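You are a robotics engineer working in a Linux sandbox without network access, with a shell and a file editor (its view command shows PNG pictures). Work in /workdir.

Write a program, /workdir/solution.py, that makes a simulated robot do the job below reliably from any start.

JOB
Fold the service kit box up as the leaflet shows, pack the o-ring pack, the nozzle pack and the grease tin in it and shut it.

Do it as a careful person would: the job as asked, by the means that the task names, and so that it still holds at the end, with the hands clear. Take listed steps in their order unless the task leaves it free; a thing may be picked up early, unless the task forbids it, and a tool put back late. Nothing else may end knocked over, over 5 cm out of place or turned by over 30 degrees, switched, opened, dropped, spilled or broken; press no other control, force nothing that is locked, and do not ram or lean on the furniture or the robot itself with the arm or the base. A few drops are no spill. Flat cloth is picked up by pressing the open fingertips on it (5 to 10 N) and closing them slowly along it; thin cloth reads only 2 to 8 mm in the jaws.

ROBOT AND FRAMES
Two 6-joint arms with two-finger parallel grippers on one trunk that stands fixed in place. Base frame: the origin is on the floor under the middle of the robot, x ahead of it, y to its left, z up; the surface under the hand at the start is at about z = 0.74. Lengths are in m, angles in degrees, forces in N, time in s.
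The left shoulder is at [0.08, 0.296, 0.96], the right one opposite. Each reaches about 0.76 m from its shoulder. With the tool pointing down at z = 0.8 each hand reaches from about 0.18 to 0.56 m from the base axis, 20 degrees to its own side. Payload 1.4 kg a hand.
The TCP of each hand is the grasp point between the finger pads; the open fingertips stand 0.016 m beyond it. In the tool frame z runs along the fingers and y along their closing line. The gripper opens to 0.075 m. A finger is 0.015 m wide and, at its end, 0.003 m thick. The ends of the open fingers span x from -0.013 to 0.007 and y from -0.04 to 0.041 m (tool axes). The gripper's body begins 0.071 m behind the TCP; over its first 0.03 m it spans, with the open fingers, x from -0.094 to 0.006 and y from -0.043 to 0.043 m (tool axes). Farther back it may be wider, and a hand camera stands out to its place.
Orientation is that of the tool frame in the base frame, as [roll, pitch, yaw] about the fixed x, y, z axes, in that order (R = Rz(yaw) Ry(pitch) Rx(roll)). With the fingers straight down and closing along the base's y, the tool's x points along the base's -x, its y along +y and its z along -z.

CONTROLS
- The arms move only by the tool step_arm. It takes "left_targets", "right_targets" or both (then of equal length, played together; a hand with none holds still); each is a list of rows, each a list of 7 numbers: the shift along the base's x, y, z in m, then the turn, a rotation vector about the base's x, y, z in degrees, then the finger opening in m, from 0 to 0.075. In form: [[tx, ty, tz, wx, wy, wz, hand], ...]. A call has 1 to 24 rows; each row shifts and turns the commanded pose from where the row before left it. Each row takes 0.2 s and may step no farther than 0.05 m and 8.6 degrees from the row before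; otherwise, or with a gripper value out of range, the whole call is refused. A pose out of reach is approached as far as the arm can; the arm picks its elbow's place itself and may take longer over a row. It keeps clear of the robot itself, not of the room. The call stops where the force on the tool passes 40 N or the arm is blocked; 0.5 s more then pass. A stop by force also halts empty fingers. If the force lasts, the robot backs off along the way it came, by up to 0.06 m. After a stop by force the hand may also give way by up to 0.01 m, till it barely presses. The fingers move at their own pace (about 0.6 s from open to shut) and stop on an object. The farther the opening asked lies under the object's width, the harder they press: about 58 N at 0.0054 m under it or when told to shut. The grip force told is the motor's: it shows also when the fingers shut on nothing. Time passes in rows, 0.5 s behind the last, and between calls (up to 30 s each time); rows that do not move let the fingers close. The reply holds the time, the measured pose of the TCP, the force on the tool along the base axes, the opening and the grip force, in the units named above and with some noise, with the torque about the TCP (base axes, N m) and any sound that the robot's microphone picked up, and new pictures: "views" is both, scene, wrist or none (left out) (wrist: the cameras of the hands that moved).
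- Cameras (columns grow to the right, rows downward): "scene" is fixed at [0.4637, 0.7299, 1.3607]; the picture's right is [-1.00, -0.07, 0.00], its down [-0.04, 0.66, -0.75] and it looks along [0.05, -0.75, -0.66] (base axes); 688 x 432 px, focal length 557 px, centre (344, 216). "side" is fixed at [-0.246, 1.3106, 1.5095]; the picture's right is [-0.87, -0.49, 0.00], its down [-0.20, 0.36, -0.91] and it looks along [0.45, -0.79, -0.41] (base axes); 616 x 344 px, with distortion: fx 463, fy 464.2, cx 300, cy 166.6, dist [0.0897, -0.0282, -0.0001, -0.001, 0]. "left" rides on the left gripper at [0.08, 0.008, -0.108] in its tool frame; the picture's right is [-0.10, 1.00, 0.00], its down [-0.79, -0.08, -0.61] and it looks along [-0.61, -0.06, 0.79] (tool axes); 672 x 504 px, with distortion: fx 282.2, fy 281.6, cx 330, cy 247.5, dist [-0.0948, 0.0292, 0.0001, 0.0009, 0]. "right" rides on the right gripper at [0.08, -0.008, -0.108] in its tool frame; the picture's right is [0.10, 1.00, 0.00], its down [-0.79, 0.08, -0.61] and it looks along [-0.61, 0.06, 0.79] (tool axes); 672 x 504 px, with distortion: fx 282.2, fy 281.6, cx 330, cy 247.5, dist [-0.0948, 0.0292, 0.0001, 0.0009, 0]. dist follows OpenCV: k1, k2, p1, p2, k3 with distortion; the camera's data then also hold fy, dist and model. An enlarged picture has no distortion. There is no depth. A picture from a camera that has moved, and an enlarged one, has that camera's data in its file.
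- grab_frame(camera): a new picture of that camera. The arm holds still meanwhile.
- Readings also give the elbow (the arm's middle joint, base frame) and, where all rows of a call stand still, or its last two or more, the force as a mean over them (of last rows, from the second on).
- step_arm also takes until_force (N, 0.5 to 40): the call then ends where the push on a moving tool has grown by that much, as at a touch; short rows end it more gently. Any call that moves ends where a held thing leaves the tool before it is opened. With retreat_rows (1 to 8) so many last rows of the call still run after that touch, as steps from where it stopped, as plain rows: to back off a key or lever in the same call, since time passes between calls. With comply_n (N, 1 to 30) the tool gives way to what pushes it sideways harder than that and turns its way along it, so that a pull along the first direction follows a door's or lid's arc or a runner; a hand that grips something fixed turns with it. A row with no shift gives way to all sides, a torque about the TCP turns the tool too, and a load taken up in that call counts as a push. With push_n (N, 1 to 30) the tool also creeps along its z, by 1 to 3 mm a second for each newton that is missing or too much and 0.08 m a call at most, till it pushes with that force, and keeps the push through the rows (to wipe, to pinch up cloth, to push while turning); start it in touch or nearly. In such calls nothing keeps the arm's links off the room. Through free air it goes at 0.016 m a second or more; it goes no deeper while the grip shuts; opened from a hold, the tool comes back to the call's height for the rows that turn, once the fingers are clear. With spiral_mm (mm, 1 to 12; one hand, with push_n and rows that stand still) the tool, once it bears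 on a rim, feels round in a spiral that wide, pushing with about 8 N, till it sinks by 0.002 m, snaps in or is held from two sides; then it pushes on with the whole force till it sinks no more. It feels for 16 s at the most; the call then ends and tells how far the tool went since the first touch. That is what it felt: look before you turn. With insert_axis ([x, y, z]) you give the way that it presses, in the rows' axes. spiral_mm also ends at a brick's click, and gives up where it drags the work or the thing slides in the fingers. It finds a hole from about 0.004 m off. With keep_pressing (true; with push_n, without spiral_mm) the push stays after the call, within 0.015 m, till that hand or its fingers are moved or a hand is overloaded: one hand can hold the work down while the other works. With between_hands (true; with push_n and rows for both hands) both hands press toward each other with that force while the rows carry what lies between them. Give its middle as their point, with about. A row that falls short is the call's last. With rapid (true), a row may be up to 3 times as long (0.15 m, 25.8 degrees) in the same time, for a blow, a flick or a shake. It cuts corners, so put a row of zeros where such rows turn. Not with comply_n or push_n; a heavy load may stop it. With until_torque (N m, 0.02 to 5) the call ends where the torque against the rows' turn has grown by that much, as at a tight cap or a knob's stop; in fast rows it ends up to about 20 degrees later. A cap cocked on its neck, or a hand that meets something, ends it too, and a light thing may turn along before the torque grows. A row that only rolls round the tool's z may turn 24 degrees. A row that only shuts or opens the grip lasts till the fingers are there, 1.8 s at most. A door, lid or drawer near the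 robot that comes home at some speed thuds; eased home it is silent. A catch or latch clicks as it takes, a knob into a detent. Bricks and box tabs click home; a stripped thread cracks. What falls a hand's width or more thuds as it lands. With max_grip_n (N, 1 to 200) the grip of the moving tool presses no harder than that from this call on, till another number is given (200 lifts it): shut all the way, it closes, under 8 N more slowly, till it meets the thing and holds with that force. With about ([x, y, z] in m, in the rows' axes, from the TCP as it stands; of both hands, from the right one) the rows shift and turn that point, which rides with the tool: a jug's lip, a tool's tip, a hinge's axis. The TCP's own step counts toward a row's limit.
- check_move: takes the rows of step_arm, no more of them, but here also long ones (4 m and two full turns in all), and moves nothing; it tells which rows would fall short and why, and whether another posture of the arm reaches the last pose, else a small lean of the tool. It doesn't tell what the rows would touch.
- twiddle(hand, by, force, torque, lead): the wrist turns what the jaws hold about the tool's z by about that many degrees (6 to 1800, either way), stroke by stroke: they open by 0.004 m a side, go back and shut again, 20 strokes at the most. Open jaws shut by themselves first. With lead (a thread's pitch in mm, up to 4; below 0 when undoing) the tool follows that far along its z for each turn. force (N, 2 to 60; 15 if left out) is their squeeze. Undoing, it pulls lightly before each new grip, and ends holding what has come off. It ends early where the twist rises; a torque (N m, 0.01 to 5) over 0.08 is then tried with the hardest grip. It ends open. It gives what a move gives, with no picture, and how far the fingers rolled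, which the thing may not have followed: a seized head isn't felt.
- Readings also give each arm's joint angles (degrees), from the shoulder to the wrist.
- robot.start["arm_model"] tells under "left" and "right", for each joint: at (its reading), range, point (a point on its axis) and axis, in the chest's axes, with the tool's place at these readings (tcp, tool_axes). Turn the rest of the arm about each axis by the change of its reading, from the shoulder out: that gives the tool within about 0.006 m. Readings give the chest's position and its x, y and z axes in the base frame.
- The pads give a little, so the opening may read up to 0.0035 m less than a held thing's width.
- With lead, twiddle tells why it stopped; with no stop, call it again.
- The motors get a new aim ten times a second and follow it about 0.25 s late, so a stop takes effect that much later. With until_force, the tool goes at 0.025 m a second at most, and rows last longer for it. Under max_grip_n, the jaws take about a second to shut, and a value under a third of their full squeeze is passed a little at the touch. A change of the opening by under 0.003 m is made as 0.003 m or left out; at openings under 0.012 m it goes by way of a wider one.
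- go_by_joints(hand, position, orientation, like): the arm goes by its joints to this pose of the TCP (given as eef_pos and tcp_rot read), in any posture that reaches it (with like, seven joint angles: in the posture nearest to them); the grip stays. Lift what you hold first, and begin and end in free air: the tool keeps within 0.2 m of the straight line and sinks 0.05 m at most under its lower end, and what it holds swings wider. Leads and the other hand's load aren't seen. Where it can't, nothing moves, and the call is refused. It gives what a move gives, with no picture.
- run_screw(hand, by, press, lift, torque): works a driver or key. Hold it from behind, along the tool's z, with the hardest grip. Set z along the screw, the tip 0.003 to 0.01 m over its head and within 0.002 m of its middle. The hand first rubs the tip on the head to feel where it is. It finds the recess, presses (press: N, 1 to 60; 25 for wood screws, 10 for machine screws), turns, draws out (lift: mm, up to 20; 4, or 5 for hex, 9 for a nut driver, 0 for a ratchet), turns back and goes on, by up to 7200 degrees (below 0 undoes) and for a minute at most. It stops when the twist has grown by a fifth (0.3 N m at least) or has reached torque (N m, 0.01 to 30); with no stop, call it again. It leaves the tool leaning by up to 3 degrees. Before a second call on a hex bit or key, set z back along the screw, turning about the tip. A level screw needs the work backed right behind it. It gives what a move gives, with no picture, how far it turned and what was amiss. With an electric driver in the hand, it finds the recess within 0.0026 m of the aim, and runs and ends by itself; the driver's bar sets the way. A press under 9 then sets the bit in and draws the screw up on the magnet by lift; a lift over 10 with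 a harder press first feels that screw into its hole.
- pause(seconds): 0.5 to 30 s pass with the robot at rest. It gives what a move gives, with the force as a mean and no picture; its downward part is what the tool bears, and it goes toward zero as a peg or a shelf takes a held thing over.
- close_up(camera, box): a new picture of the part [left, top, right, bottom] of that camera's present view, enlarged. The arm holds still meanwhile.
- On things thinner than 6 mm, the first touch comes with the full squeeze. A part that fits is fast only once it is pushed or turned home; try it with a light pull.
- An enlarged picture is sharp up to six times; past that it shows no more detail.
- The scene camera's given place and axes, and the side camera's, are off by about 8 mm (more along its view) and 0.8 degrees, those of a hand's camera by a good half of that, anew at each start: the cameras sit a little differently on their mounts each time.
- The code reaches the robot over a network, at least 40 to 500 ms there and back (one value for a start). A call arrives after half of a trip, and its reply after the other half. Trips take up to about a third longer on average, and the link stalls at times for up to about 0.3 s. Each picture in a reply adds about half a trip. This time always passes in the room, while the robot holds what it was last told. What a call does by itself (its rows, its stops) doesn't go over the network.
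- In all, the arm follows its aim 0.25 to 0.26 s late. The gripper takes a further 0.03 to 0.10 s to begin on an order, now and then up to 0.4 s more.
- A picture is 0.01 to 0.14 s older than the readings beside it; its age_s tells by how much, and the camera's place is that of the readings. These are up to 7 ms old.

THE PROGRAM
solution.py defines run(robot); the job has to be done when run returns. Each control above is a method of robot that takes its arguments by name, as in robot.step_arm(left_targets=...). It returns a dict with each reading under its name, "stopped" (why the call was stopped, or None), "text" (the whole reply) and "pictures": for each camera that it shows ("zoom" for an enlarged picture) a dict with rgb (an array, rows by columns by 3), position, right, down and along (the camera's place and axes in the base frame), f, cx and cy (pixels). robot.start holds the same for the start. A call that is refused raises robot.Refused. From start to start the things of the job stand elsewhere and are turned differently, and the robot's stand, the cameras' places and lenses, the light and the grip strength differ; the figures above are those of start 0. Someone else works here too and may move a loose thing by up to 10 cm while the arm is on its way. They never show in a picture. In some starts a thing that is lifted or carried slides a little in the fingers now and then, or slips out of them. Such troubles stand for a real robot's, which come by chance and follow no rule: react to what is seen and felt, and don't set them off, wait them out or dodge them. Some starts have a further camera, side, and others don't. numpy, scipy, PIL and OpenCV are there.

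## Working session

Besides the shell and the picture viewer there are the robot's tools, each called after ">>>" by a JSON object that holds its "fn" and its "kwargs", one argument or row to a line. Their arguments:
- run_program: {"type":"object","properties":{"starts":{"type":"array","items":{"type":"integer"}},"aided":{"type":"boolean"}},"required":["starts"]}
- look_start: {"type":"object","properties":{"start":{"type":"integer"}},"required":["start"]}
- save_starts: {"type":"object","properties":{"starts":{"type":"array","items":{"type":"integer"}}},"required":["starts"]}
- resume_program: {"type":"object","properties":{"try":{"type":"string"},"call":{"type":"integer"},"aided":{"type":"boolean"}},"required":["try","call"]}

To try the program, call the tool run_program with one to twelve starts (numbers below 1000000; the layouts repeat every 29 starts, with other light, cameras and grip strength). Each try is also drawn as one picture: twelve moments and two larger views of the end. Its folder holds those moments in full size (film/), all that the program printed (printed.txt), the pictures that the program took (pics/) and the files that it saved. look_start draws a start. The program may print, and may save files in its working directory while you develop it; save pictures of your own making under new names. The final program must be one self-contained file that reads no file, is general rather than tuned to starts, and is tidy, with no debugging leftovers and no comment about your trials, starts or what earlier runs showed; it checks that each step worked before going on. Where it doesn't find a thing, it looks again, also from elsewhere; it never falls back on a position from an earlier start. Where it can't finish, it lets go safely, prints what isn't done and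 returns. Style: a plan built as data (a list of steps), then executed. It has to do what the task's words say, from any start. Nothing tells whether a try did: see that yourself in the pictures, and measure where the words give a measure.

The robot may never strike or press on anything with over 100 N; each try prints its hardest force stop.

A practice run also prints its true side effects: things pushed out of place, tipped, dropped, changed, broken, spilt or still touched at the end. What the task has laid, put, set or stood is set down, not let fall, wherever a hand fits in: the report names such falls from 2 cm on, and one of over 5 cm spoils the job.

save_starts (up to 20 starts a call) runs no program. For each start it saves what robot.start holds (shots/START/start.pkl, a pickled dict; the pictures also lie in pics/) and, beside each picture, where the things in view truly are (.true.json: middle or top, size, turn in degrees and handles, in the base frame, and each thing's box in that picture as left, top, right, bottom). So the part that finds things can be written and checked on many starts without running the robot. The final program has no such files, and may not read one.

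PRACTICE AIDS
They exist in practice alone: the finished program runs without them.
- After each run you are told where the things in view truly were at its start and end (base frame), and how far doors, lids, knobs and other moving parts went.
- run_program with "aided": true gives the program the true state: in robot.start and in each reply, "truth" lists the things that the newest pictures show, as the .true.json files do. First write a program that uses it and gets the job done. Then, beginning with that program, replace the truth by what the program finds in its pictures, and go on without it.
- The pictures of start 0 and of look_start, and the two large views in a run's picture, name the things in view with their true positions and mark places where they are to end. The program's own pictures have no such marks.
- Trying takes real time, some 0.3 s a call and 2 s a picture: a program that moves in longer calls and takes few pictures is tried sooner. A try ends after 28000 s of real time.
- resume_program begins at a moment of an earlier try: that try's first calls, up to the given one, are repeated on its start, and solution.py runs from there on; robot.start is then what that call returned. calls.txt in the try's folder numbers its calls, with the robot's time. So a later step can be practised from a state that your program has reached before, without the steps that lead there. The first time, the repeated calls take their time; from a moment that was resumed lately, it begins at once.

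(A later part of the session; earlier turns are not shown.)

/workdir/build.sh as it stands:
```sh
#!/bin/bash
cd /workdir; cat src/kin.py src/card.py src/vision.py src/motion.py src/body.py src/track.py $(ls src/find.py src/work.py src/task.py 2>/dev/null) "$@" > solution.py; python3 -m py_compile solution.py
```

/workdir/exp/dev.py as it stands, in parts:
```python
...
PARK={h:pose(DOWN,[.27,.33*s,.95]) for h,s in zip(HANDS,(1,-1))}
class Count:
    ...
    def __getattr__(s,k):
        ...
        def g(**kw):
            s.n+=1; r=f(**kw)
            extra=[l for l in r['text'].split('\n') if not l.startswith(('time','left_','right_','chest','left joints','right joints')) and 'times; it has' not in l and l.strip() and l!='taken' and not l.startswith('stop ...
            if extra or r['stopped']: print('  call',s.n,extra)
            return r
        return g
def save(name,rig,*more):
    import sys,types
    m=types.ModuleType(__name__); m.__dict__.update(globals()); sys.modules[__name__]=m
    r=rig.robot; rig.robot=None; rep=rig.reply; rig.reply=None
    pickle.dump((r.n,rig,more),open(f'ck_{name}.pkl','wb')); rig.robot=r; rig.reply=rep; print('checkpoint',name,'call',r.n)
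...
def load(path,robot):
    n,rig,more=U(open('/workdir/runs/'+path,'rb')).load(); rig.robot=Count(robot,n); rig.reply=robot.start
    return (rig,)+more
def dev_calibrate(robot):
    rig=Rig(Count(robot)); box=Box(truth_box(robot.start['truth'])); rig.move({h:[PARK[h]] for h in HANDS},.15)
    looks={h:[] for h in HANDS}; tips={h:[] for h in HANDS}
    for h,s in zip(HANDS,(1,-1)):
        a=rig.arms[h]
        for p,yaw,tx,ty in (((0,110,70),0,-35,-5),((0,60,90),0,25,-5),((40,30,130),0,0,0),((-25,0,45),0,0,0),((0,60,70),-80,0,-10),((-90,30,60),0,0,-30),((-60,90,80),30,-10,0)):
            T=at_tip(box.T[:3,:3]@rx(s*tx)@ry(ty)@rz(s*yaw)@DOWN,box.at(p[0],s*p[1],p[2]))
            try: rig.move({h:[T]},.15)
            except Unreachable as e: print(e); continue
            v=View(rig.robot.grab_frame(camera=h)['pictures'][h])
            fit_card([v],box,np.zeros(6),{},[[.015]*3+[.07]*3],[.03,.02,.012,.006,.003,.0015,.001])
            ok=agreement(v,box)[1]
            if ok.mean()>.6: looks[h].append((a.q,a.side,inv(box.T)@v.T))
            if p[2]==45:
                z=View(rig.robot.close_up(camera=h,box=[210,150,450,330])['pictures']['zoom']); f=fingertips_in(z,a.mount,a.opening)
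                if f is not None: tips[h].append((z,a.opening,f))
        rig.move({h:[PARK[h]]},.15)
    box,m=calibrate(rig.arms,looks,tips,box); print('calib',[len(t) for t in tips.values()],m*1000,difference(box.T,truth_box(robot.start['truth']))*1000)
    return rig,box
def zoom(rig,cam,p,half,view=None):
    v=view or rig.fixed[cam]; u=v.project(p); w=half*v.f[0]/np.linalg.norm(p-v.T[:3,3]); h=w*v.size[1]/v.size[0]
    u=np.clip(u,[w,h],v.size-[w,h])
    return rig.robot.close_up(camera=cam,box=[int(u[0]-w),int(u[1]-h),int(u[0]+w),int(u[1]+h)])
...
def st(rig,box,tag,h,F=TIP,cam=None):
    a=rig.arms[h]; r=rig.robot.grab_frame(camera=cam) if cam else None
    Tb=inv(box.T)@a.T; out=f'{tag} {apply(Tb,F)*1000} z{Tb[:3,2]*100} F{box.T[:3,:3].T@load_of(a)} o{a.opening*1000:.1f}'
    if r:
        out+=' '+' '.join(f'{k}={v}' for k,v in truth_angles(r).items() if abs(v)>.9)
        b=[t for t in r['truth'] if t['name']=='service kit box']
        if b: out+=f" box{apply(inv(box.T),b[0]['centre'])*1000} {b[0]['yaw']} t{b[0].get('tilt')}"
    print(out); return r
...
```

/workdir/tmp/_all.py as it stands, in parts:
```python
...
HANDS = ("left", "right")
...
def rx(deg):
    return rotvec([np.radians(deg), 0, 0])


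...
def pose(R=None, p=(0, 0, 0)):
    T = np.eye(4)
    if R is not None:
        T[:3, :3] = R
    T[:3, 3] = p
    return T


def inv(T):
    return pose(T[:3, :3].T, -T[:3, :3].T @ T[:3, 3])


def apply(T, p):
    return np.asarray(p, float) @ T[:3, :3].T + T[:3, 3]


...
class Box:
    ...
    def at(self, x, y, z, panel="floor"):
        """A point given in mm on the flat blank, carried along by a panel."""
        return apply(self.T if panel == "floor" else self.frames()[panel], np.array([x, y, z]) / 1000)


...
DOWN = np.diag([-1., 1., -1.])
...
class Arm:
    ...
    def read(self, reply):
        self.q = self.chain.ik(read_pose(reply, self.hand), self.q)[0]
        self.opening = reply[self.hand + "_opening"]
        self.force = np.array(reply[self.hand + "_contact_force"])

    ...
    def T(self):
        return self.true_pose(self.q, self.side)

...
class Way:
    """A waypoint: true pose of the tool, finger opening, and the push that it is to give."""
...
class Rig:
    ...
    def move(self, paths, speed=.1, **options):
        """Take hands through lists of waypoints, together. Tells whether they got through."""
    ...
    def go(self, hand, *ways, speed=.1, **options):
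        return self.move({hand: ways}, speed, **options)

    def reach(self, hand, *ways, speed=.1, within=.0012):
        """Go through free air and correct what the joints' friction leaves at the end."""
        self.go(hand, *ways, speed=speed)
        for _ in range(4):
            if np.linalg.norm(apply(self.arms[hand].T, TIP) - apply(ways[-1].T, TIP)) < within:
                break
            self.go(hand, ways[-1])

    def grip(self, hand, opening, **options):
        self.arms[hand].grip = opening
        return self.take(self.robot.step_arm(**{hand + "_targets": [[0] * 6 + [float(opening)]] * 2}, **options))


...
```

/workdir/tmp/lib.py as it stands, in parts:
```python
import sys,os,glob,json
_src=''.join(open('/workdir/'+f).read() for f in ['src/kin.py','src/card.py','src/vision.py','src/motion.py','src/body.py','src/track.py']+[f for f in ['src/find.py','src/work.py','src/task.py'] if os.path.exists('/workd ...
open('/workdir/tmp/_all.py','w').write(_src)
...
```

View /workdir/start0/pics/000_scene.png

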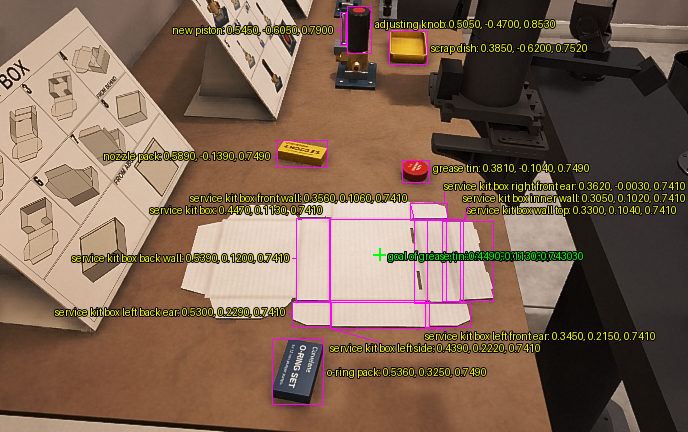

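View /workdir/tmp/a.png

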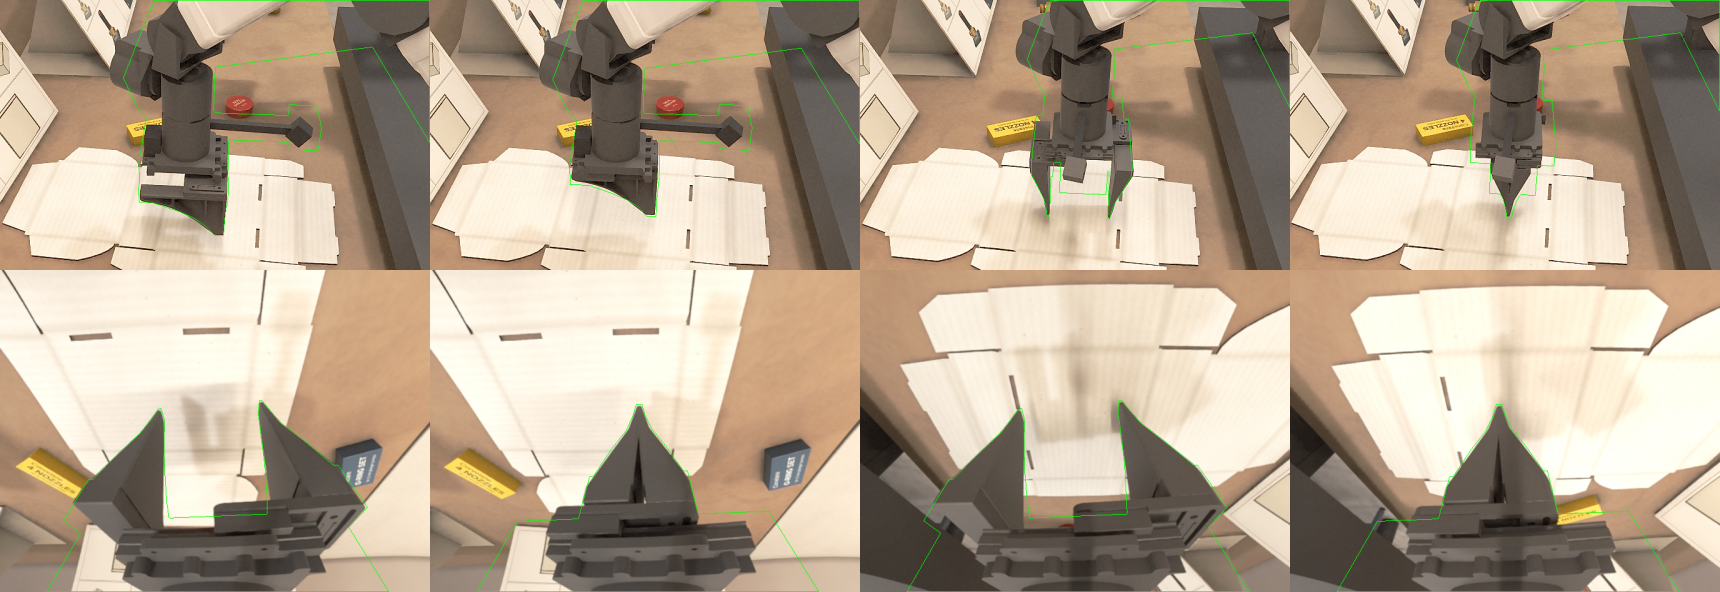

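View /workdir/tmp/leaflet.png

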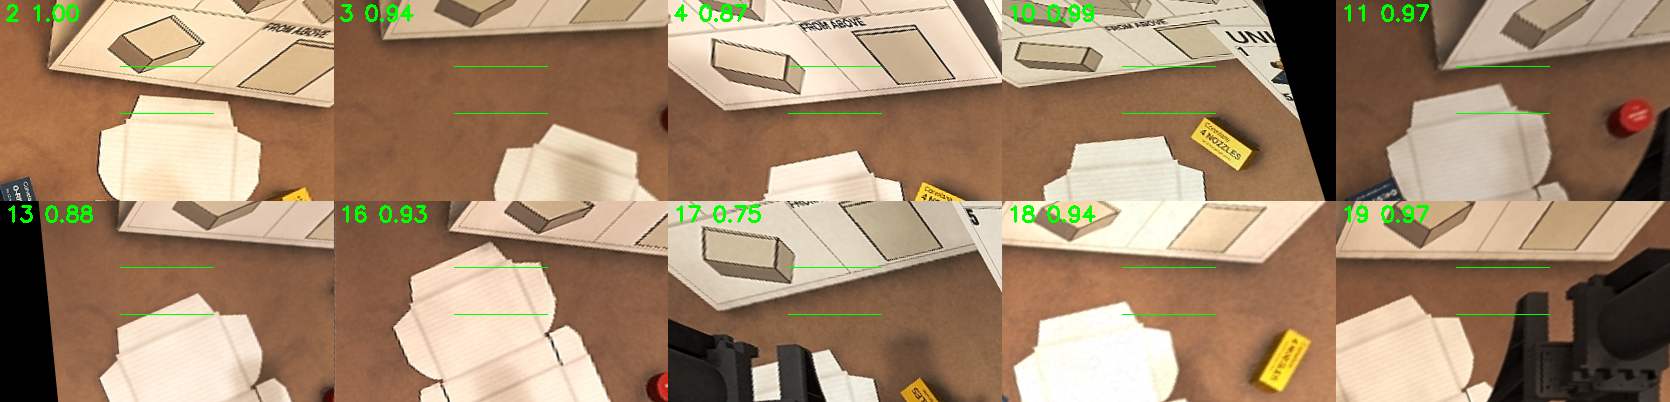

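```bash
cd /workdir; for f in e9 e10 e11 e12; do echo "=== $f"; cat exp/$f.py; done; for r in 015 016 017 018; do echo == $r; cut -c1-200 runs/${r}_start2/printed.txt | head -40; done; ls runs/002_start0/pics runs/003_start0/pics | head -40
```

```text
=== e9
def run(robot):
    rig,box=load('014_start2/ck_ear.pkl',robot); L,R=rig.arms['left'],rig.arms['right']; B=box.T[:3,:3]
    op=.03; F=np.array([0,op/2,.016])
    Rs=B@rx(-50)@DOWN
    rig.reach({'left':at_tip(Rs,box.at(-105,145,30),F)},grips={'left':op})
    rig.reach({'left':at_tip(Rs,box.at(-105,140,3),F)})
    rig.move({'left':[at_tip(Rs,box.at(-105,122,2),F)]},.03); st(rig,box,'under','left',F,'left')
    for x,z,f in ((-85,2.5,0),(-70,3,2),(-50,4,3),(-25,4,3),(0,4,3)):
        rig.move({'left':[at_tip(Rs,box.at(x,121,z),F)]},.03,push={'left':B@[f*.7,-f*.3,f]}); st(rig,box,f'x{x}','left',F,'left')
    for al,f in ((20,6),(30,8),(40,8),(50,8),(60,8),(70,8)):
        r=33; n=np.array([0,-sind(al),cosd(al)]); p=np.array([0,86.5+r*cosd(al),1.5+r*sind(al)])-1.5*n
        Rs=B@rx(-min(50,100-al))@DOWN
        rig.move({'left':[at_tip(Rs,box.at(*p),F)]},.03,push={'left':B@n*f}); st(rig,box,f'al{al} {p}','left',F,'left')
    rig.move({'left':[at_tip(Rs,box.at(0,140,25),F)]},.03); st(rig,box,'away','left',F,'left')
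    rig.robot.grab_frame(camera='scene')
    save('side',rig,box)
=== e10
def run(robot):
    rig,box=load('015_start2/ck_side.pkl',robot); L,R=rig.arms['left'],rig.arms['right']
    box=tbox(rig,box); B=box.T[:3,:3]
    rig.move({'right':[shifted(R.T,np.array([0,0,.03,0,0,0]))]},.05)
    Rh=B@ry(-10)@DOWN
    rig.reach({'right':at_tip(Rh,box.at(0,-40,15))},grips={'right':0.065})
    rig.move({'right':[at_tip(Rh,box.at(0,-40,1))]},.02)
    rig.move({'right':[at_tip(Rh,box.at(0,-40,3))]},.02,push={'right':np.array([0,0,-16])})
    Rs=B@rx(-35)@DOWN; F=np.array([0,-.002,.015])
    rig.reach({'left':at_tip(Rs,box.at(0,130,15),F)},grips={'left':0.})
    def arc(a0,a1,f=4.5,r=36):
        ps=[];
        for al in np.arange(a0,a1+.1,10):
            n=np.array([0,-sind(al),cosd(al)]); p=np.array([0,86.5+r*cosd(al),1.5+r*sind(al)])-1.5*n
            ps.append(at_tip(Rs,box.at(*p),F))
        def force(T):
            p=apply(inv(box.T),apply(T,F))*1000; al=np.degrees(np.arctan2(p[2]-1.5,p[1]-86.5))
            return B@np.array([0,-sind(al),cosd(al)])*f*np.clip((al-a0)/40,0,1)
        rig.move({'left':ps},.03,push={'left':force})
    def back(a1,a0,r=38):
        rig.move({'left':[at_tip(Rs,box.at(0,86.5+r*cosd(al),1.5+r*sind(al)),F) for al in np.arange(a1,a0,-15)]},.04)
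    a0=30
    for a1,hold in ((90,0),(90,20),(110,0),(130,0),(130,20),(150,0),(170,0),(170,20)):
        arc(a0,a1); st(rig,box,f'at{a1}','left',F,'left')
        if hold: rig.robot.pause(seconds=hold); st(rig,box,f' held','left',F,'left')
        back(a1,25); st(rig,box,' back','left',F,'left'); rig.robot.pause(seconds=10); r=rig.robot.grab_frame(camera='scene'); print('  later',truth_angles(r).get('left side'))
    save('side',rig,box)
=== e11
def run(robot):
    rig,box=load('015_start2/ck_side.pkl',robot); L,R=rig.arms['left'],rig.arms['right']
    box=tbox(rig,box); B=box.T[:3,:3]
    rig.move({'right':[shifted(R.T,np.array([0,0,.06,0,0,0])),PARK['right']]},.1)
    def G(al,r=16,x=0): 
        return at_tip(B@rx(al-90)@DOWN,box.at(x,86.5+r*cosd(al),1.5+r*sind(al)))
    rig.reach({'left':at_tip(G(42)[:3,:3],box.at(0,140,50))},grips={'left':.025})
    rig.reach({'left':G(42,55)}); rig.reach({'left':G(42)},.04); rig.grip({'left':0.}); st(rig,box,'grip','left',TIP,'left')
    a=42
    for a1 in (70,90,100,110,120,135,150):
        rig.move({'left':[G(x) for x in np.linspace(a,a1,4)[1:]]},.04,push={'left':np.array([0,0,-3.])}); a=a1
        st(rig,box,f'at{a1}','left',TIP,'left'); print('   w',torque_of(L)*[1,1,1,100,100,100])
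    rig.robot.grab_frame(camera='scene')
    rig.move({'left':[G(x) for x in np.linspace(a,80,6)[1:]]},.04)
    rig.grip({'left':.04}); rig.move({'left':[G(80,80)]},.05); st(rig,box,'free','left',TIP,'left')
    save('side',rig,box)
=== e12
def run(robot):
    rig,box=load('015_start2/ck_side.pkl',robot); L,R=rig.arms['left'],rig.arms['right']
    box=tbox(rig,box); B=box.T[:3,:3]
    rig.move({'right':[shifted(R.T,np.array([0,0,.06,0,0,0])),PARK['right']]},.1)
    def G(al,r=16,x=0,pitch=-25): 
        return at_tip(B@rx(al-90)@ry(pitch)@DOWN,box.at(x,86.5+r*cosd(al),1.5+r*sind(al)))
    a=42
    for a1,hold in ((115,0),(130,0),(145,0),(145,20)):
        rig.reach({'left':G(a,60)},grips={'left':.025}); rig.reach({'left':G(a,20)},.04); rig.grip({'left':0.})
        try:
            rig.move({'left':[G(x,20) for x in np.linspace(a,a1,8)[1:]]},.06,push={'left':np.array([0,0,-3.])})
        except Unreachable as e: print(e); break
        if hold: rig.robot.pause(seconds=hold)
        st(rig,box,f'at{a1}','left',TIP,'left')
        rig.move({'left':[G(x,20) for x in np.linspace(a1,a1-40,6)[1:]]},.06)
        rig.grip({'left':.04}); rig.move({'left':[G(a1-40,80)]},.05); r=st(rig,box,'free','left',TIP,'left'); a=truth_angles(r)['left side']
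        box=tbox(rig,box); B=box.T[:3,:3]
    save('side',rig,box)
== 015
under [-108.   124.2    2.8] z[ -0.1 -76.2 -64.8] F[-0.  -2.7 -2.1] o29.9 left front ear=13.7 box[5.9 0.1 1. ] -95.0 t0
x-85 [-97.8 122.6   3.2] z[ -3.3 -76.1 -64.8] F[ 1.9 -2.2 -1.7] o30.1 left front ear=21.9 left side=1.1 box[5.9 0.1 1. ] -95.0 t0
x-70 [-85.1 123.1   3.2] z[ -3.4 -76.5 -64.3] F[ 3.5 -3.   0.1] o30.1 left front ear=28.3 left side=4.8 box[5.9 0.1 1. ] -95.0 t0
x-50 [-72.5 124.1   4.9] z[ -5.4 -76.3 -64.4] F[ 5.5 -4.5  0. ] o30.4 left front ear=15.4 left side=10.4 box[ 8.  -0.8  1. ] -96.0 t0
x-25 [-44.8 124.9   4.5] z[ -5.  -76.3 -64.4] F[ 5.6 -4.6  0.3] o30.4 left front ear=15.2 left side=9.7 box[17.4 -6.1  1. ] -103.0 t0
x0 [-29.  125.2   4.1] z[ -7.4 -75.5 -65.2] F[ 6.8 -4.6  0.1] o30.4 left front ear=17.9 left side=8.6 box[21.7 -9.8  1. ] -108.0 t0
al20 [  0.  118.   11.4] [-28.7 123.4   9. ] z[ -7.4 -75.7 -64.9] F[ 5.3 -6.   3.6] o30.6 left front ear=19.1 left side=13.8 box[21.7 -9.8  1. ] -108.0 t0
al30 [  0.  115.8  16.7] [-27.5 119.2  18.8] z[ -7.3 -76.1 -64.4] F[ 5.4 -8.1  3.6] o30.6 left front ear=22.1 left side=27.2 box[ 22.7 -10.7   1. ] -108.0 t0
al40 [  0.  112.7  21.6] [-28.1 113.9  26.5] z[ -7.8 -76.8 -63.5] F[ 5.7 -9.   2.2] o30.6 left front ear=22.6 left side=39.8 box[ 22.7 -10.7   1. ] -108.0 t0
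al50 [  0.  108.9  25.8] [-29.1 107.1  31.9] z[ -8.6 -76.7 -63.6] F[ 5.9 -8.7  1.7] o30.6 left front ear=25.9 left side=55.1 box[ 22.7 -10.7   1. ] -109.0 t0
al60 [  0.  104.3  29.3] [-10.1  88.6  43.1] z[ -3.9 -69.  -72.3] F[ 1.8 -4.1  1. ] o30.4 left front ear=14.5 left side=89.0 box[ 22.7 -10.7   1. ] -109.0 t0
al70 [ 0.  99.2 32. ] [ 2.1 65.7 53.1] z[ -0.4 -61.4 -78.9] F[ 0.1 -0.4 -0.5] o29.9 left side=44.2 left front ear=14.4 box[ 22.7 -10.7   1. ] -109.0 t0
away [ -2.  142.3  23.8] z[ -0.7 -49.7 -86.8] F[ 0.2 -0.6  0.1] o29.9 left front ear=14.4 left side=42.5 box[ 22.7 -10.7   1. ] -109.0 t0
checkpoint side call 100
== 016
at90 [-3.  84.6 37.6] z[ -1.  -58.7 -80.9] F[ 0.2 -3.7  0.3] o0.0 left side=93.4 left front ear=14.4 box[4.6 1.6 1. ] -109.0 t0
 back [ -0.6 123.9  17.9] z[ -0.2 -55.7 -83.1] F[ 0.2 -0.9  0.4] o0.0 left side=48.3 left front ear=14.4 box[4.6 1.6 1. ] -109.0 t0
  later 48.3
at90 [-2.9 83.9 37.2] z[ -0.8 -58.9 -80.8] F[-0.  -3.5  0.4] o0.0 left side=94.6 left front ear=14.4 box[4.6 1.6 1. ] -109.0 t0
 held [-2.9 83.9 37.2] z[ -0.8 -58.9 -80.8] F[-0.  -3.5  0.4] o0.0 left side=97.1 left front ear=14.4 box[5.  0.6 1. ] -109.0 t0
 back [  0.1 122.6  18.8] z[ -0.1 -55.9 -82.9] F[ 0.1 -0.7  0.3] o0.0 left side=56.5 left front ear=14.3 box[5.  0.6 1. ] -109.0 t0
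  later 56.5
at110 [-3.9 80.  37.1] z[ -1.3 -59.1 -80.6] F[ 1.  -5.9 -2.5] o0.0 left side=98.8 left front ear=14.2 box[5.  0.6 2. ] -109.0 t0
 back [  1.8 123.9  19.8] z[  0.6 -54.9 -83.6] F[-0.1 -1.2  0.6] o0.0 left side=57.1 left front ear=14.1 box[5.  0.6 1. ] -109.0 t0
  later 57.0
at130 [-0.4 80.1 27.6] z[  0.4 -55.7 -83.1] F[ 0.4 -7.7 -4.3] o0.0 left side=99.6 left front ear=13.9 box[5.  0.6 2. ] -109.0 t0
 back [  1.2 117.9  25.7] z[  0.4 -56.8 -82.3] F[-0.  -0.6 -0.1] o0.0 left side=57.6 left front ear=13.9 box[5.  0.6 1. ] -109.0 t0
  later 57.6
at130 [-1.2 80.2 27.7] z[  0.2 -55.5 -83.2] F[ 0.4 -7.8 -4.5] o0.0 left side=99.1 left front ear=13.6 box[5.  0.6 2. ] -109.0 t0
 held [-1.2 80.2 27.7] z[  0.2 -55.5 -83.2] F[ 0.4 -7.8 -4.5] o0.0 left side=100.1 left front ear=10.9 box[ 5.3 -0.3  1. ] -109.0 t0
 back [  0.4 118.7  25.6] z[  0.4 -56.8 -82.3] F[-0.1 -0.8 -0.3] o0.0 left side=58.2 left front ear=10.8 box[ 5.3 -0.3  1. ] -109.0 t0
  later 58.2
at150 [-0.6 81.6 12. ] z[  0.4 -50.6 -86.2] F[ 0.5 -8.2 -4.3] o0.0 left side=97.9 left front ear=10.5 box[ 5.3 -0.3  1. ] -109.0 t0
 back [  0.3 122.6  20.4] z[  0.1 -56.8 -82.3] F[ 0.2 -0.9 -0.3] o0.0 left side=58.7 left front ear=10.5 box[ 5.3 -0.3  1. ] -109.0 t0
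  later 58.6
at170 [-0.3 83.4  2.1] z[  0.9 -48.8 -87.3] F[ 0.4 -8.8 -6.7] o0.0 left side=75.9 left front ear=10.2 box[ 5.3 -0.3  1. ] -109.0 t0
 back [  1.1 120.5  22.9] z[  0.3 -56.7 -82.4] F[ 0.1 -0.7 -0. ] o0.0 left side=59.0 left front ear=10.2 box[ 5.3 -0.3  1. ] -109.0 t0
  later 59.0
  call 160 ['stops so far: 1, the hardest at 40 N', 'stopped in row 5 (left hand): the force on the tool passed its limit at 40 N (the readings are from after the stop); the commanded pose is now the 
at170 [ 0.1 85.8  3.6] z[  0.5 -48.8 -87.3] F[ 1.  -9.5 -7.1] o0.0 left side=75.8 left front ear=10.0 box[ 5.3 -0.3  2. ] -109.0 t0
  call 162 ['stops so far: 1, the hardest at 40 N'] None
 held [ 0.1 85.8  3.6] z[  0.5 -48.8 -87.3] F[ 1.  -9.5 -7.1] o0.0 left side=75.7 left front ear=10.1 box[ 5.6 -1.3  2. ] -109.0 t0
  call 164 ['stops so far: 1, the hardest at 40 N'] None
  call 165 ['stops so far: 1, the hardest at 40 N'] None
 back [ 15.3 146.3  46.7] z[  4.8 -53.6 -84.3] F[ 2.1 -8.9 -8.8] o0.0 left side=59.3 left front ear=10.2 box[ 5.9 -5.4  2. ] -108.0 t0
  call 167 ['stops so far: 1, the hardest at 40 N'] None
  later 59.3
checkpoint side call 168
== 017
grip [-3.  98.3 13.2] z[ -0.6 -74.5 -66.7] F[ 0.2 -0.3 -0.6] o2.1 left side=41.6 left front ear=14.3 box[4.6 1.6 2. ] -108.0 t0
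at70 [-2.2 92.1 16.2] z[ -0.5 -34.3 -93.9] F[ 0.  -0.1 -3.2] o2.1 left side=69.5 left front ear=14.3 box[3.7 1.2 2. ] -109.0 t0
   w [  3.7  -1.5  -3.   37.4  83.7 -30.3]
at90 [-1.5 86.3 17.4] z[  -0.9   -0.4 -100. ] F[ 0.4  0.  -2.7] o2.1 left side=89.2 left front ear=14.3 box[4.  0.3 2. ] -109.0 t0
   w [ -3.4   1.8  -3.1 -44.9 -89.9   8.8]
at100 [-2.  83.2 16.9] z[ -0.7  17.2 -98.5] F[ 0.2  0.1 -3. ] o2.1 left side=99.4 left front ear=14.2 box[4.  0.3 2. ] -109.0 t0
   w [ 0.7 -0.4 -2.9 11.8 11.7  4.9]
at110 [-2.7 80.5 17.7] z[ -1.5  32.5 -94.5] F[ 0.3  0.2 -3.6] o2.1 left side=108.3 left front ear=14.1 front wall=-3.3 inner wall=1.9 box[ 3.1 -0.   3. ] -109.0 t1
   w [ 1.9 -3.  -3.6 79.7 30.  20.6]
at120 [-3.1 77.2 18. ] z[ -1.8  48.3 -87.5] F[ 0.6  0.4 -3.8] o2.1 left side=118.1 left front ear=13.7 front wall=-6.3 wall top=1.7 inner wall=3.4 box[ 2.1 -0.3  4. ] -109.0 t1
   w [ -2.    1.2  -4.2  -9.6 -65.2 -16.5]
Traceback (most recent call last):
  File "solution.py", line 730, in run
    rig.move({'left':[G(x) for x in np.linspace(a,a1,4)[1:]]},.04,push={'left':np.array([0,0,-3.])}); a=a1
    ~~~~~~~~^^^^^^^^^^^^^^^^^^^^^^^^^^^^^^^^^^^^^^^^^^^^^^^^^^^^^^^^^^^^^^^^^^^^^^^^^^^^^^^^^^^^^^^^
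  File "solution.py", line 358, in move
    aims[hand], sides[hand] = self.arms[hand].aims_along(dense[hand], forces)
                              ~~~~~~~~~~~~~~~~~~~~~~~~~~^^^^^^^^^^^^^^^^^^^^^
  File "solution.py", line 308, in aims_along
    q = self.joints_for(T, q)
  File "solution.py", line 292, in joints_for
    raise Unreachable(f"{self.hand} hand at {T[:3, 3].round(3)}, joints {np.degrees(q).round()}")
<run_path>.Unreachable: left hand at [0.4 0.1 0.8], joints [ 46.  79.  32.  86. 123.  33.]
== 018
at115 [ 1.9 71.5 22.2] z[ 42.5  35.4 -83.3] F[ 0.7  1.1 -4.1] o2.1 left side=112.9 left front ear=14.1 front wall=-4.8 wall top=1.3 inner wall=2.8 box[ 1.5 -4.8  4. ] -110.0 t1
free [ -0.3 109.   79.4] z[ 42.  -23.2 -87.7] F[ 0.5 -0.5 -0.5] o40.0 left side=58.1 left front ear=13.6 wall top=1.2 inner wall=1.4 box[1.5 4.7 2. ] -109.0 t0
at130 [-1.2 68.2 13. ] z[ 42.5  56.3 -70.9] F[ 0.   1.1 -2.6] o2.1 left side=128.6 box[ 8.8 -7.6  1. ] -110.0 t0
free [-0.6 86.4 82.8] z[ 42.2   0.2 -90.7] F[ 0.5 -0.1 -0.8] o40.0 left side=67.3 left front ear=7.9 box[5.9 4.1 2. ] -109.0 t0
at145 [ 0.7 62.  13.4] z[ 42.3  71.9 -55.2] F[ 0.5  2.2 -3.8] o2.3 left side=141.2 left front ear=-7.7 left back ear=-8.1 inner wall=1.0 right back ear=1.1 box[ 9.1 -8.5  2. ] -109.0 t0
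free [-0.6 65.9 79.5] z[ 42.1  23.6 -87.6] F[ 0.3 -0.  -0.4] o40.0 left side=76.2 left front ear=-1.9 left back ear=-1.1 inner wall=1.0 box[ 6.5 -1.   2. ] -109.0 t0
at145 [ 1.9 64.7 14.2] z[ 42.2  72.5 -54.4] F[ 0.1  1.4 -3.6] o2.3 left side=143.3 left front ear=-16.2 left back ear=-15.2 right back ear=1.0 box[ 6.6 -4.1  2. ] -109.0 t0
free [-1.8 65.5 80.1] z[ 42.1  23.6 -87.6] F[ 0.6  0.2 -1.1] o40.0 left side=85.6 left front ear=-2.0 left back ear=-2.9 box[2.4 5.  2. ] -109.0 t0
checkpoint side call 173
runs/002_start0/pics:
000_left.json
000_left.png
000_right.json
000_right.png
000_scene.json
000_scene.png
000_side.json
000_side.png
001_zoom.json
001_zoom.png
002_zoom.json
002_zoom.png
003_zoom.json
003_zoom.png
004_zoom.json
004_zoom.png
005_zoom.json
005_zoom.png
006_zoom.json
006_zoom.png

runs/003_start0/pics:
000_left.json
000_left.png
000_right.json
000_right.png
000_scene.json
000_scene.png
000_side.json
000_side.png
001_left.json
001_left.png
001_scene.json
001_scene.png
002_left.json
002_left.png
002_scene.json
002_scene.png
```

```bash
cd /workdir; python3 - <<'E'
import cv2,numpy as np
ims=[cv2.imread(f'runs/002_start0/pics/00{i}_zoom.png') for i in range(1,7)]
print([i.shape for i in ims])
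ims=[cv2.resize(i,(600,400)) for i in ims]
cv2.imwrite('tmp/a.png',np.vstack([np.hstack(ims[:3]),np.hstack(ims[3:])]))
E
ls runs/004_start0/pics runs/005_start2/pics | head -50
```

```text
[(346, 616, 3), (432, 688, 3), (432, 688, 3), (432, 688, 3), (432, 688, 3), (506, 672, 3)]
runs/004_start0/pics:
000_left.json
000_left.png
000_right.json
000_right.png
000_scene.json
000_scene.png
000_side.json
000_side.png
001_left.json
001_left.png
001_scene.json
001_scene.png
002_zoom.json
002_zoom.png
003_zoom.json
003_zoom.png
004_zoom.json
004_zoom.png
005_left.json
005_left.png
005_scene.json
005_scene.png
006_zoom.json
006_zoom.png
007_left.json
007_left.png
007_scene.json
007_scene.png
008_zoom.json
008_zoom.png

runs/005_start2/pics:
000_left.json
000_left.png
000_right.json
000_right.png
000_scene.json
000_scene.png
000_side.json
000_side.png
004_left.json
004_left.png
005_left.json
005_left.png
009_left.json
009_left.png
010_left.json
010_left.png
012_left.json
```

View /workdir/tmp/a.png

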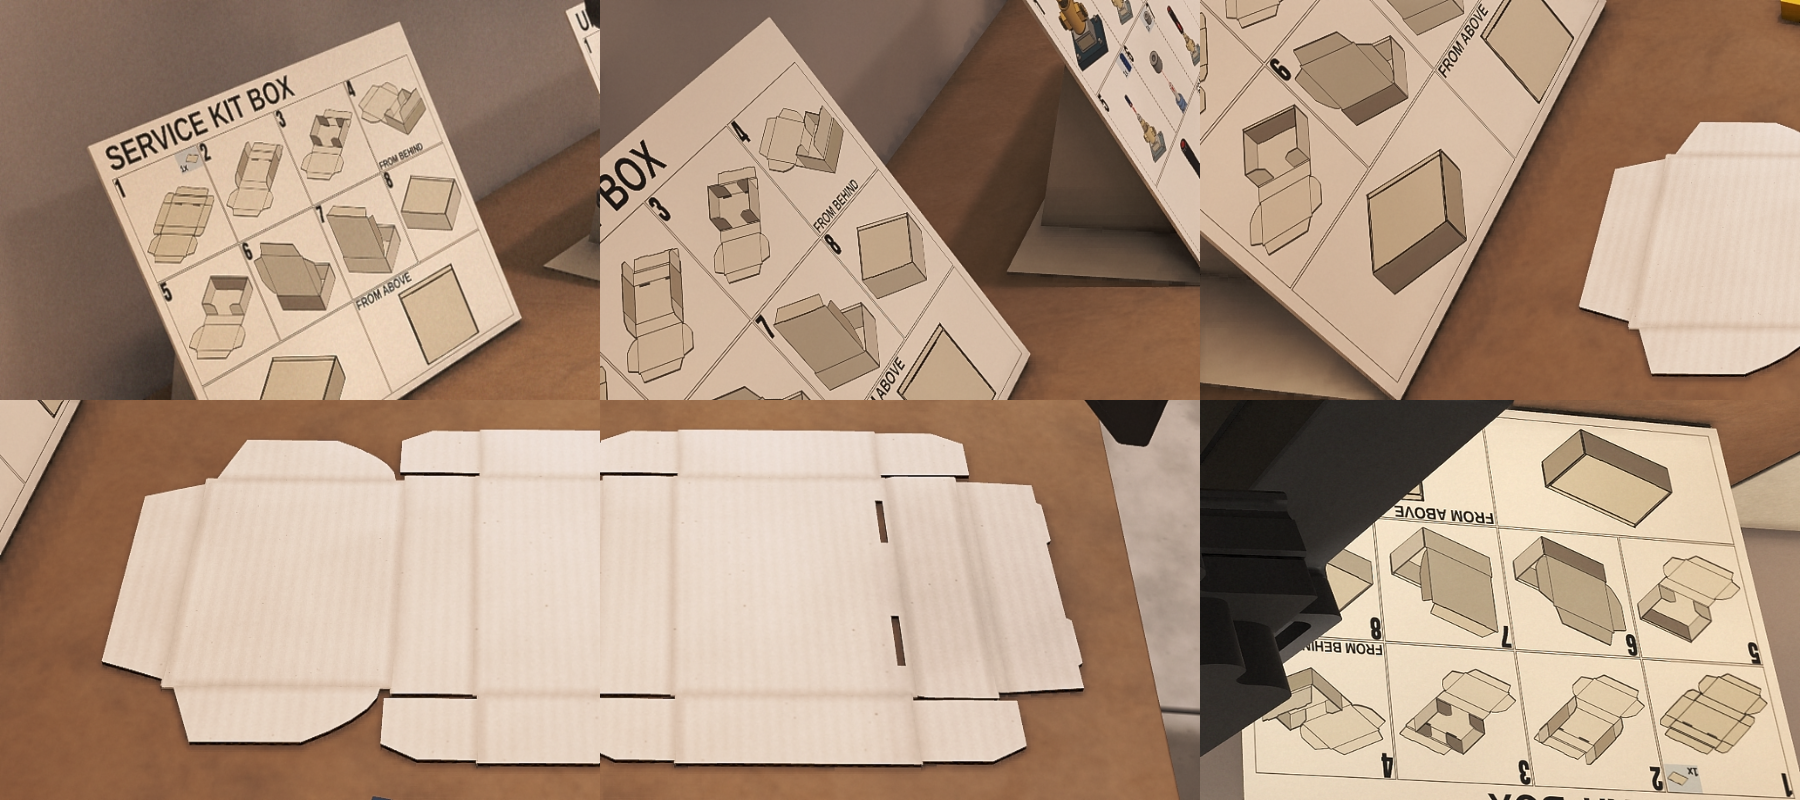

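```bash
cd /workdir; cat exp/e8.py; cut -c1-170 runs/014_start2/printed.txt | head -30; cat runs/010_start2/calls.txt | sed -n 28,36p | cut -c1-200; ls runs/010_start2
```

```text
def run(robot):
    rig,box=load('010_start2/ck_cal.pkl',robot); L,R=rig.arms['left'],rig.arms['right']; B=box.T[:3,:3]
    Rh=B@rx(25)@DOWN
    rig.reach({'right':at_tip(Rh,box.at(-20,-10,12))},grips={'right':0.0})
    rig.move({'right':[at_tip(Rh,box.at(-20,-10,1))]},.02)
    rig.move({'right':[at_tip(Rh,box.at(-20,-10,3))]},.02,push={'right':np.array([0,0,-14])})
    op=.07
    Rs=B@ry(-6)@rz(-90)@DOWN
    s=-np.sign((B.T@Rs)[0,1]); F=np.array([0,s*op/2,.016]); print(B.T@Rs)
    def st(tag,pic=True):
        r=rig.robot.grab_frame(camera='left') if pic else None
        p=apply(inv(box.T),apply(L.T,F))*1000
        a={k:v for k,v in truth_angles(r).items() if abs(v)>.9} if pic else None
        b=[t for t in r['truth'] if t['name']=='service kit box'] if pic else []
        print(tag,p,'F',B.T@L.force,a)
        return a
    f=5
    rig.reach({'left':at_tip(Rs,box.at(-129,106,8),F)},grips={'left':op})
    rig.move({'left':[at_tip(Rs,box.at(-129,106,0),F)]},.02)
    rig.move({'left':[at_tip(Rs,box.at(-129,106,0),F)]},.02,push={'left':B@[0,0,-2]}); st('down',False)
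    z0=apply(inv(box.T),apply(L.T,F))[2]*1000
    rig.move({'left':[at_tip(Rs,box.at(-124,106,z0),F)]},.02,push={'left':B@[1,0,-2]})
    rig.move({'left':[at_tip(Rs,box.at(-124,106,z0),F)]},.02,push={'left':B@[f,0,-2]}); st('in')
    for al,f in ((5,5),(10,5),(15,5),(20,5),(25,5),(30,5),(40,4),(50,3)):
        x,z=-65.7-58.6*np.cos(np.radians(al)),58.6*np.sin(np.radians(min(al,30)))
        rig.move({'left':[at_tip(Rs,box.at(x+1,106,z+z0),F)]},.02,push={'left':B@[f,0,0]}); a=st(f'al{al}')
    rig.move({'left':[at_tip(Rs,box.at(-135,106,30),F)]},.03); a=st('away')
    rig.move({'left':[at_tip(Rs,box.at(-135,106,80),F)]},.05); st('up')
    save('ear',rig,box)
[[-0.   1.   0.1]
 [ 1.   0.  -0. ]
 [-0.   0.1 -1. ]]
down [-130.   107.5    0. ] F [-4.9  3.5  3. ] None
in [-122.5  107.8    0.3] F [ 1.2 -2.6 -1.8] {}
al5 [-121.7  108.3    4.7] F [-4.8  0.1 -4.8] {'left front ear': 4.3}
al10 [-121.   108.1    9.5] F [-4.8  0.  -4.6] {'left front ear': 9.1}
al15 [-120.2  107.9   15. ] F [-5.2 -0.6 -4.1] {'left front ear': 14.5}
al20 [-118.6  108.1   19.5] F [-5.   0.5 -4.2] {'left front ear': 19.1}
al25 [-116.5  108.1   25. ] F [-4.6  0.5 -2.3] {'left front ear': 25.0}
al30 [-113.7  108.    30.1] F [-4.6 -0.9 -3.7] {'left front ear': 30.9}
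al40 [-113.1  107.8   31.3] F [-9.5  3.3  2.3] {'left front ear': 32.4}
al50 [-112.5  109.1   30.3] F [-12.    3.    3.4] {'left front ear': 31.2}
away [-135.7  106.5   30. ] F [ 4.5 -3.1 -2.5] {'left front ear': 12.7}
up [-135.2  106.2   81.5] F [-1.7 -0.6 -3.8] {'left front ear': 12.6}
checkpoint ear call 66
28 42.9 s grab_frame
29 46.9 s step_arm
30 47.0 s grab_frame
31 49.7 s step_arm
32 49.9 s grab_frame
33 52.8 s step_arm
34 59.1 s step_arm
35 60.1 s step_arm
36 61.1 s step_arm
calls.txt
ck_cal.pkl
film
film.png
pics
printed.txt
solution.py
```

```bash
cd /workdir; python3 - <<'E'
s=open('exp/dev.py').read()
s=s.replace("rig.reply=robot.start\n    return (rig,)+more","rig.reply=robot.start\n    for a in rig.arms.values(): a.push=getattr(a,'push',np.zeros(3))\n    return (rig,)+more")
s=s.replace("rig.move({h:[PARK[h]] for h in HANDS},.15)","rig.move({h:[Way(PARK[h])] for h in HANDS},.15)").replace("rig.move({h:[T]},.15)","rig.go(h,Way(T),speed=.15)").replace("rig.move({h:[PARK[h]]},.15)","rig.go(h,Way(PARK[h]),speed=.15)")
s=s.replace("""            extra=[l for l in r['text'].split('\\n') if not l.startswith(('time','left_','right_','chest','left joints','right joints')) and 'times; it has' not in l and l.strip() and l!='taken' and not l.startswith('stops so far')]
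            if extra or r['stopped']: print('  call',s.n,extra)""","""            extra=[l[:90] for l in r['text'].split('\\n') if not l.startswith(('time','left_','right_','chest','left joints','right joints')) and 'times; it has' not in l and l.strip() and l!='taken' and not l.startswith('stops so far')]
            if extra: print('  call',s.n,extra)""")
s+='''
def W(R,p,op,finger=0,push=(0,0,0),depth=0):
    return Way(pose(R,np.asarray(p)-R@[0,finger*op/2,.016-depth]),op,push)
def pad(arm,finger): return np.array([0,finger*arm.opening/2,.016])
def rep(rig,box,tag,h,finger=0,cam='scene'):
    return st(rig,box,tag,h,pad(rig.arms[h],finger),cam)
'''
open('exp/dev.py','w').write(s)
E
cat > exp/e14.py <<'E'
def run(robot):
    rig,box=load('010_start2/ck_cal.pkl',robot); L,R=rig.arms['left'],rig.arms['right']; B=box.T[:3,:3]
    Rh=B@rx(12)@DOWN
    rig.reach('right',W(Rh,box.at(0,-118,12),0.))
    rig.go('right',W(Rh,box.at(0,-118,1),0.),speed=.02)
    rig.go('right',W(Rh,box.at(0,-118,3),0.,push=(0,0,-15)),speed=.02)
    op=.06; Rs=lambda t:B@rx(-t)@DOWN
    rig.reach('left',W(Rs(7),box.at(0,137,8),op,1))
    rig.go('left',W(Rs(7),box.at(0,137,0),op,1),W(Rs(7),box.at(0,137,0),op,1,(0,0,-2)),speed=.02)
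    z0=apply(inv(box.T),apply(L.T,pad(L,1)))[2]*1000
    rig.go('left',W(Rs(7),box.at(0,132,z0),op,1,B@[0,-1,-2]),W(Rs(7),box.at(0,132,z0),op,1,B@[0,-5,-2]),speed=.02); rep(rig,box,'in','left',1)
    def edge(h): return box.at(0,-86.5+np.sqrt(218.3**2-h*h),h)
    for h,t in ((10,7),(25,7),(35,15),(40,25),(45,35),(45,45),(45,55)):
        rig.go('left',W(Rs(t),edge(h+z0),op,1,B@[0,-4.5,0]),speed=.03); rep(rig,box,f'h{h} t{t}','left',1)
    zoom(rig,'scene',edge(45),.1)
    rig.go('left',W(Rs(55),edge(45),op,1,B@[0,-1,0],depth=.02),speed=.03); rep(rig,box,f'deep','left',1)
    rig.go('left',*[W(Rs(55),edge(45),o,1,depth=.02) for o in (.04,.02,.005)],speed=.03); rep(rig,box,f'near','left',1)
    rig.grip('left',0.); rep(rig,box,f'shut','left',1)
    save('grip',rig,box)
E
./build.sh exp/dev.py exp/e14.py
```

```text
(no output)
```

>>> {"fn": "resume_program", "kwargs": {
  "try": "010_start2",
  "call": 33,
  "aided": true
}}

```text
start 2: the program ran to its end; ended at 91 s after 34 calls; force stops 0; side effects: kit mailer right side is still touched; picture: runs/020_start2/film.png
truly, at the start (base frame, m): service kit box middle [0.372, -0.001, 0.741], turned -94.0 degrees; o-ring pack middle [0.488, 0.232, 0.749], turned -163.0 degrees; service kit box inside top [0.374, -0.001, 0.743], turned -94.0 degrees; nozzle pack middle [0.469, -0.18, 0.749], turned 25.0 degrees; grease tin middle [0.334, -0.26, 0.749], turned -130.0 degrees; service kit box right front ear middle [0.27, -0.103, 0.741], turned to -0.0 degrees (shut 90.0, open 0.0); service kit box left front ear middle [0.286, 0.115, 0.741], turned to -0.0 degrees (shut 90.0, open 0.0); service kit box right side middle [0.364, -0.11, 0.741], turned to 0.0 degrees (shut 90.0, open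 0.0); service kit box left side middle [0.38, 0.108, 0.741], turned to 0.0 degrees (shut 90.0, open 0.0); service kit box front wall middle [0.281, 0.006, 0.741], turned to -0.0 degrees (shut 90.0, open 0.0); service kit box wall top middle [0.255, 0.008, 0.741], turned to -0.0 degrees (shut 90.0, open 0.0); service kit box inner wall middle [0.23, 0.01, 0.741], turned to 0.0 degrees (shut 90.0, open 0.0); service kit box left back ear middle [0.471, 0.101, 0.741], turned to 0.0 degrees (shut 90.0, open 0.0); service kit box right back ear middle [0.455, -0.116, 0.741], turned to 0.0 degrees (shut 90.0, open 0.0); service kit box back wall middle [0.464, -0.008, 0.741], turned to -0.0 degrees (shut 90.0, open 0.0); service kit box left lid wing middle [0.56, 0.084, 0.741], turned to 0.0 degrees (shut 90.0, open 0.0)
truly, at the end (base frame, m): service kit box middle [0.372, -0.001, 0.741], turned -94.0 degrees; o-ring pack middle [0.488, 0.232, 0.749], turned -163.0 degrees; service kit box inside top [0.374, -0.001, 0.743], turned -94.0 degrees; nozzle pack middle [0.469, -0.18, 0.749], turned 25.0 degrees; grease tin middle [0.334, -0.26, 0.749], turned -130.0 degrees; service kit box right side middle [0.364, -0.11, 0.741], turned to -0.1 degrees (shut 90.0, open 0.0); service kit box left side middle [0.381, 0.108, 0.742], turned to 1.0 degrees (shut 90.0, open 0.0); service kit box right back ear middle [0.455, -0.116, 0.742], turned to 0.2 degrees (shut 90.0, open 0.0); service kit box right front ear middle [0.27, -0.103, 0.742], turned to 0.2 degrees (shut 90.0, open 0.0); service kit box left back ear middle [0.471, 0.101, 0.742], turned to -0.1 degrees (shut 90.0, open 0.0); service kit box left front ear middle [0.286, 0.115, 0.742], turned to -0.1 degrees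 (shut 90.0, open 0.0); service kit box front wall middle [0.281, 0.006, 0.742], turned to 0.0 degrees (shut 90.0, open 0.0); service kit box back wall middle [0.464, -0.008, 0.741], turned to 0.0 degrees (shut 90.0, open 0.0); service kit box wall top middle [0.255, 0.008, 0.742], turned to -0.0 degrees (shut 90.0, open 0.0); service kit box right lid wing middle [0.546, -0.113, 0.742], turned to 1.0 degrees (shut 90.0, open 0.0); service kit box left lid wing middle [0.56, 0.084, 0.742], turned to -0.0 degrees (shut 90.0, open 0.0)
truly, parts that move: service kit box right front ear turns from 90 (shut) to 0 (open) degrees: -0 at the start, -0 to 0.2 on the way, 0.2 at the end; service kit box left front ear turns from 90 (shut) to 0 (open) degrees: -0 at the start, -0.1 to -0 on the way, -0.1 at the end; service kit box right side turns from 90 (shut) to 0 (open) degrees: 0 at the start, -0.1 to 9.4 on the way, -0.1 at the end; service kit box left side turns from 90 (shut) to 0 (open) degrees: 0 at the start, 0 to 2 on the way, 1 at the end; service kit box front wall turns from 90 (shut) to 0 (open) degrees: -0 at the start, -0 to 0.1 on the way, 0 at the end; service kit box wall top turns from 90 (shut) to 0 (open) degrees: -0 at the start, -0 to -0 on the way, -0 at the end; service kit box inner wall turns from 90 (shut) to 0 (open) degrees: 0 at the start, 0 to 0 on the way, -0 at the end; service kit box left back ear turns from 90 (shut) to 0 (open) degrees: 0 at the start, -0.1 to 0 on the way, -0.1 at the end
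in [ -1.8 129.5   0.1] z[ -0.7 -13.2 -99.1] F[ 0.3 -4.5 -2.1] o60.5  box[ 4.9 -0.   1. ] -94.0 t0
h10 t7 [ -1.7 128.6   8.2] z[ -0.7 -13.2 -99.1] F[ 0.3 -3.7  0.9] o60.3 right side=1.9 box[ 4.9 -0.   5. ] -94.0 t2
h25 t7 [ -1.4 128.3  23.4] z[ -0.5 -12.5 -99.2] F[ 0.3 -3.9  0.9] o60.3 right side=5.7 left side=1.0 back wall=1.8 box[ 5. -1. 10.] -94.0 t6
h35 t15 [ -1.7 125.9  33.6] z[ -0.4 -26.3 -96.5] F[ 0.2 -3.5  0.9] o60.3 right side=8.0 left side=1.7 back wall=2.3 box[ 5. -1. 14.] -94.0 t8
h40 t25 [ -1.7 125.4  39.5] z[ -0.3 -42.6 -90.5] F[ 0.1 -3.6  0.4] o60.3 right side=9.4 left side=2.0 back wall=2.7 box[ 5. -1. 16.] -94.0 t10
h45 t35 [ -0.7 114.5  49.6] z[ -0.4 -61.5 -78.9] F[-0.2 -1.2 -0.4] o60.0 left side=1.0 right wing=1.0 box[ 4.9 -0.   1. ] -94.0 t0
h45 t45 [ -2.2 115.4  49.8] z[ -1.1 -73.7 -67.6] F[-0.2 -0.6  0. ] o60.0 left side=1.0 right wing=1.0 box[ 4.9 -0.   1. ] -94.0 t0
h45 t55 [ -2.5 118.2  50. ] z[ -1.7 -84.  -54.2] F[ 0.6 -1.4 -0.1] o60.0 left side=1.0 right wing=1.0 box[ 4.9 -0.   1. ] -94.0 t0
deep [ -2.2 108.2  34.2] z[ -0.5 -82.6 -56.4] F[-0.1  0.1 -0. ] o60.0 left side=1.0 right wing=1.0 box[ 4.9 -0.   1. ] -94.0 t0
near [  0.8 111.9  33.4] z[ -0.1 -81.8 -57.5] F[ 0.5 -0.7 -0.1] o6.0 left side=1.0 right wing=1.0 box[ 4.9 -0.   1. ] -94.0 t0
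shut [  1.1 110.5  35.6] z[  0.  -81.8 -57.5] F[ 0.4 -0.8 -0.1] o0.0 left side=1.0 right wing=1.0 box[ 4.9 -0.   1. ] -94.0 t0
checkpoint grip call 67
```

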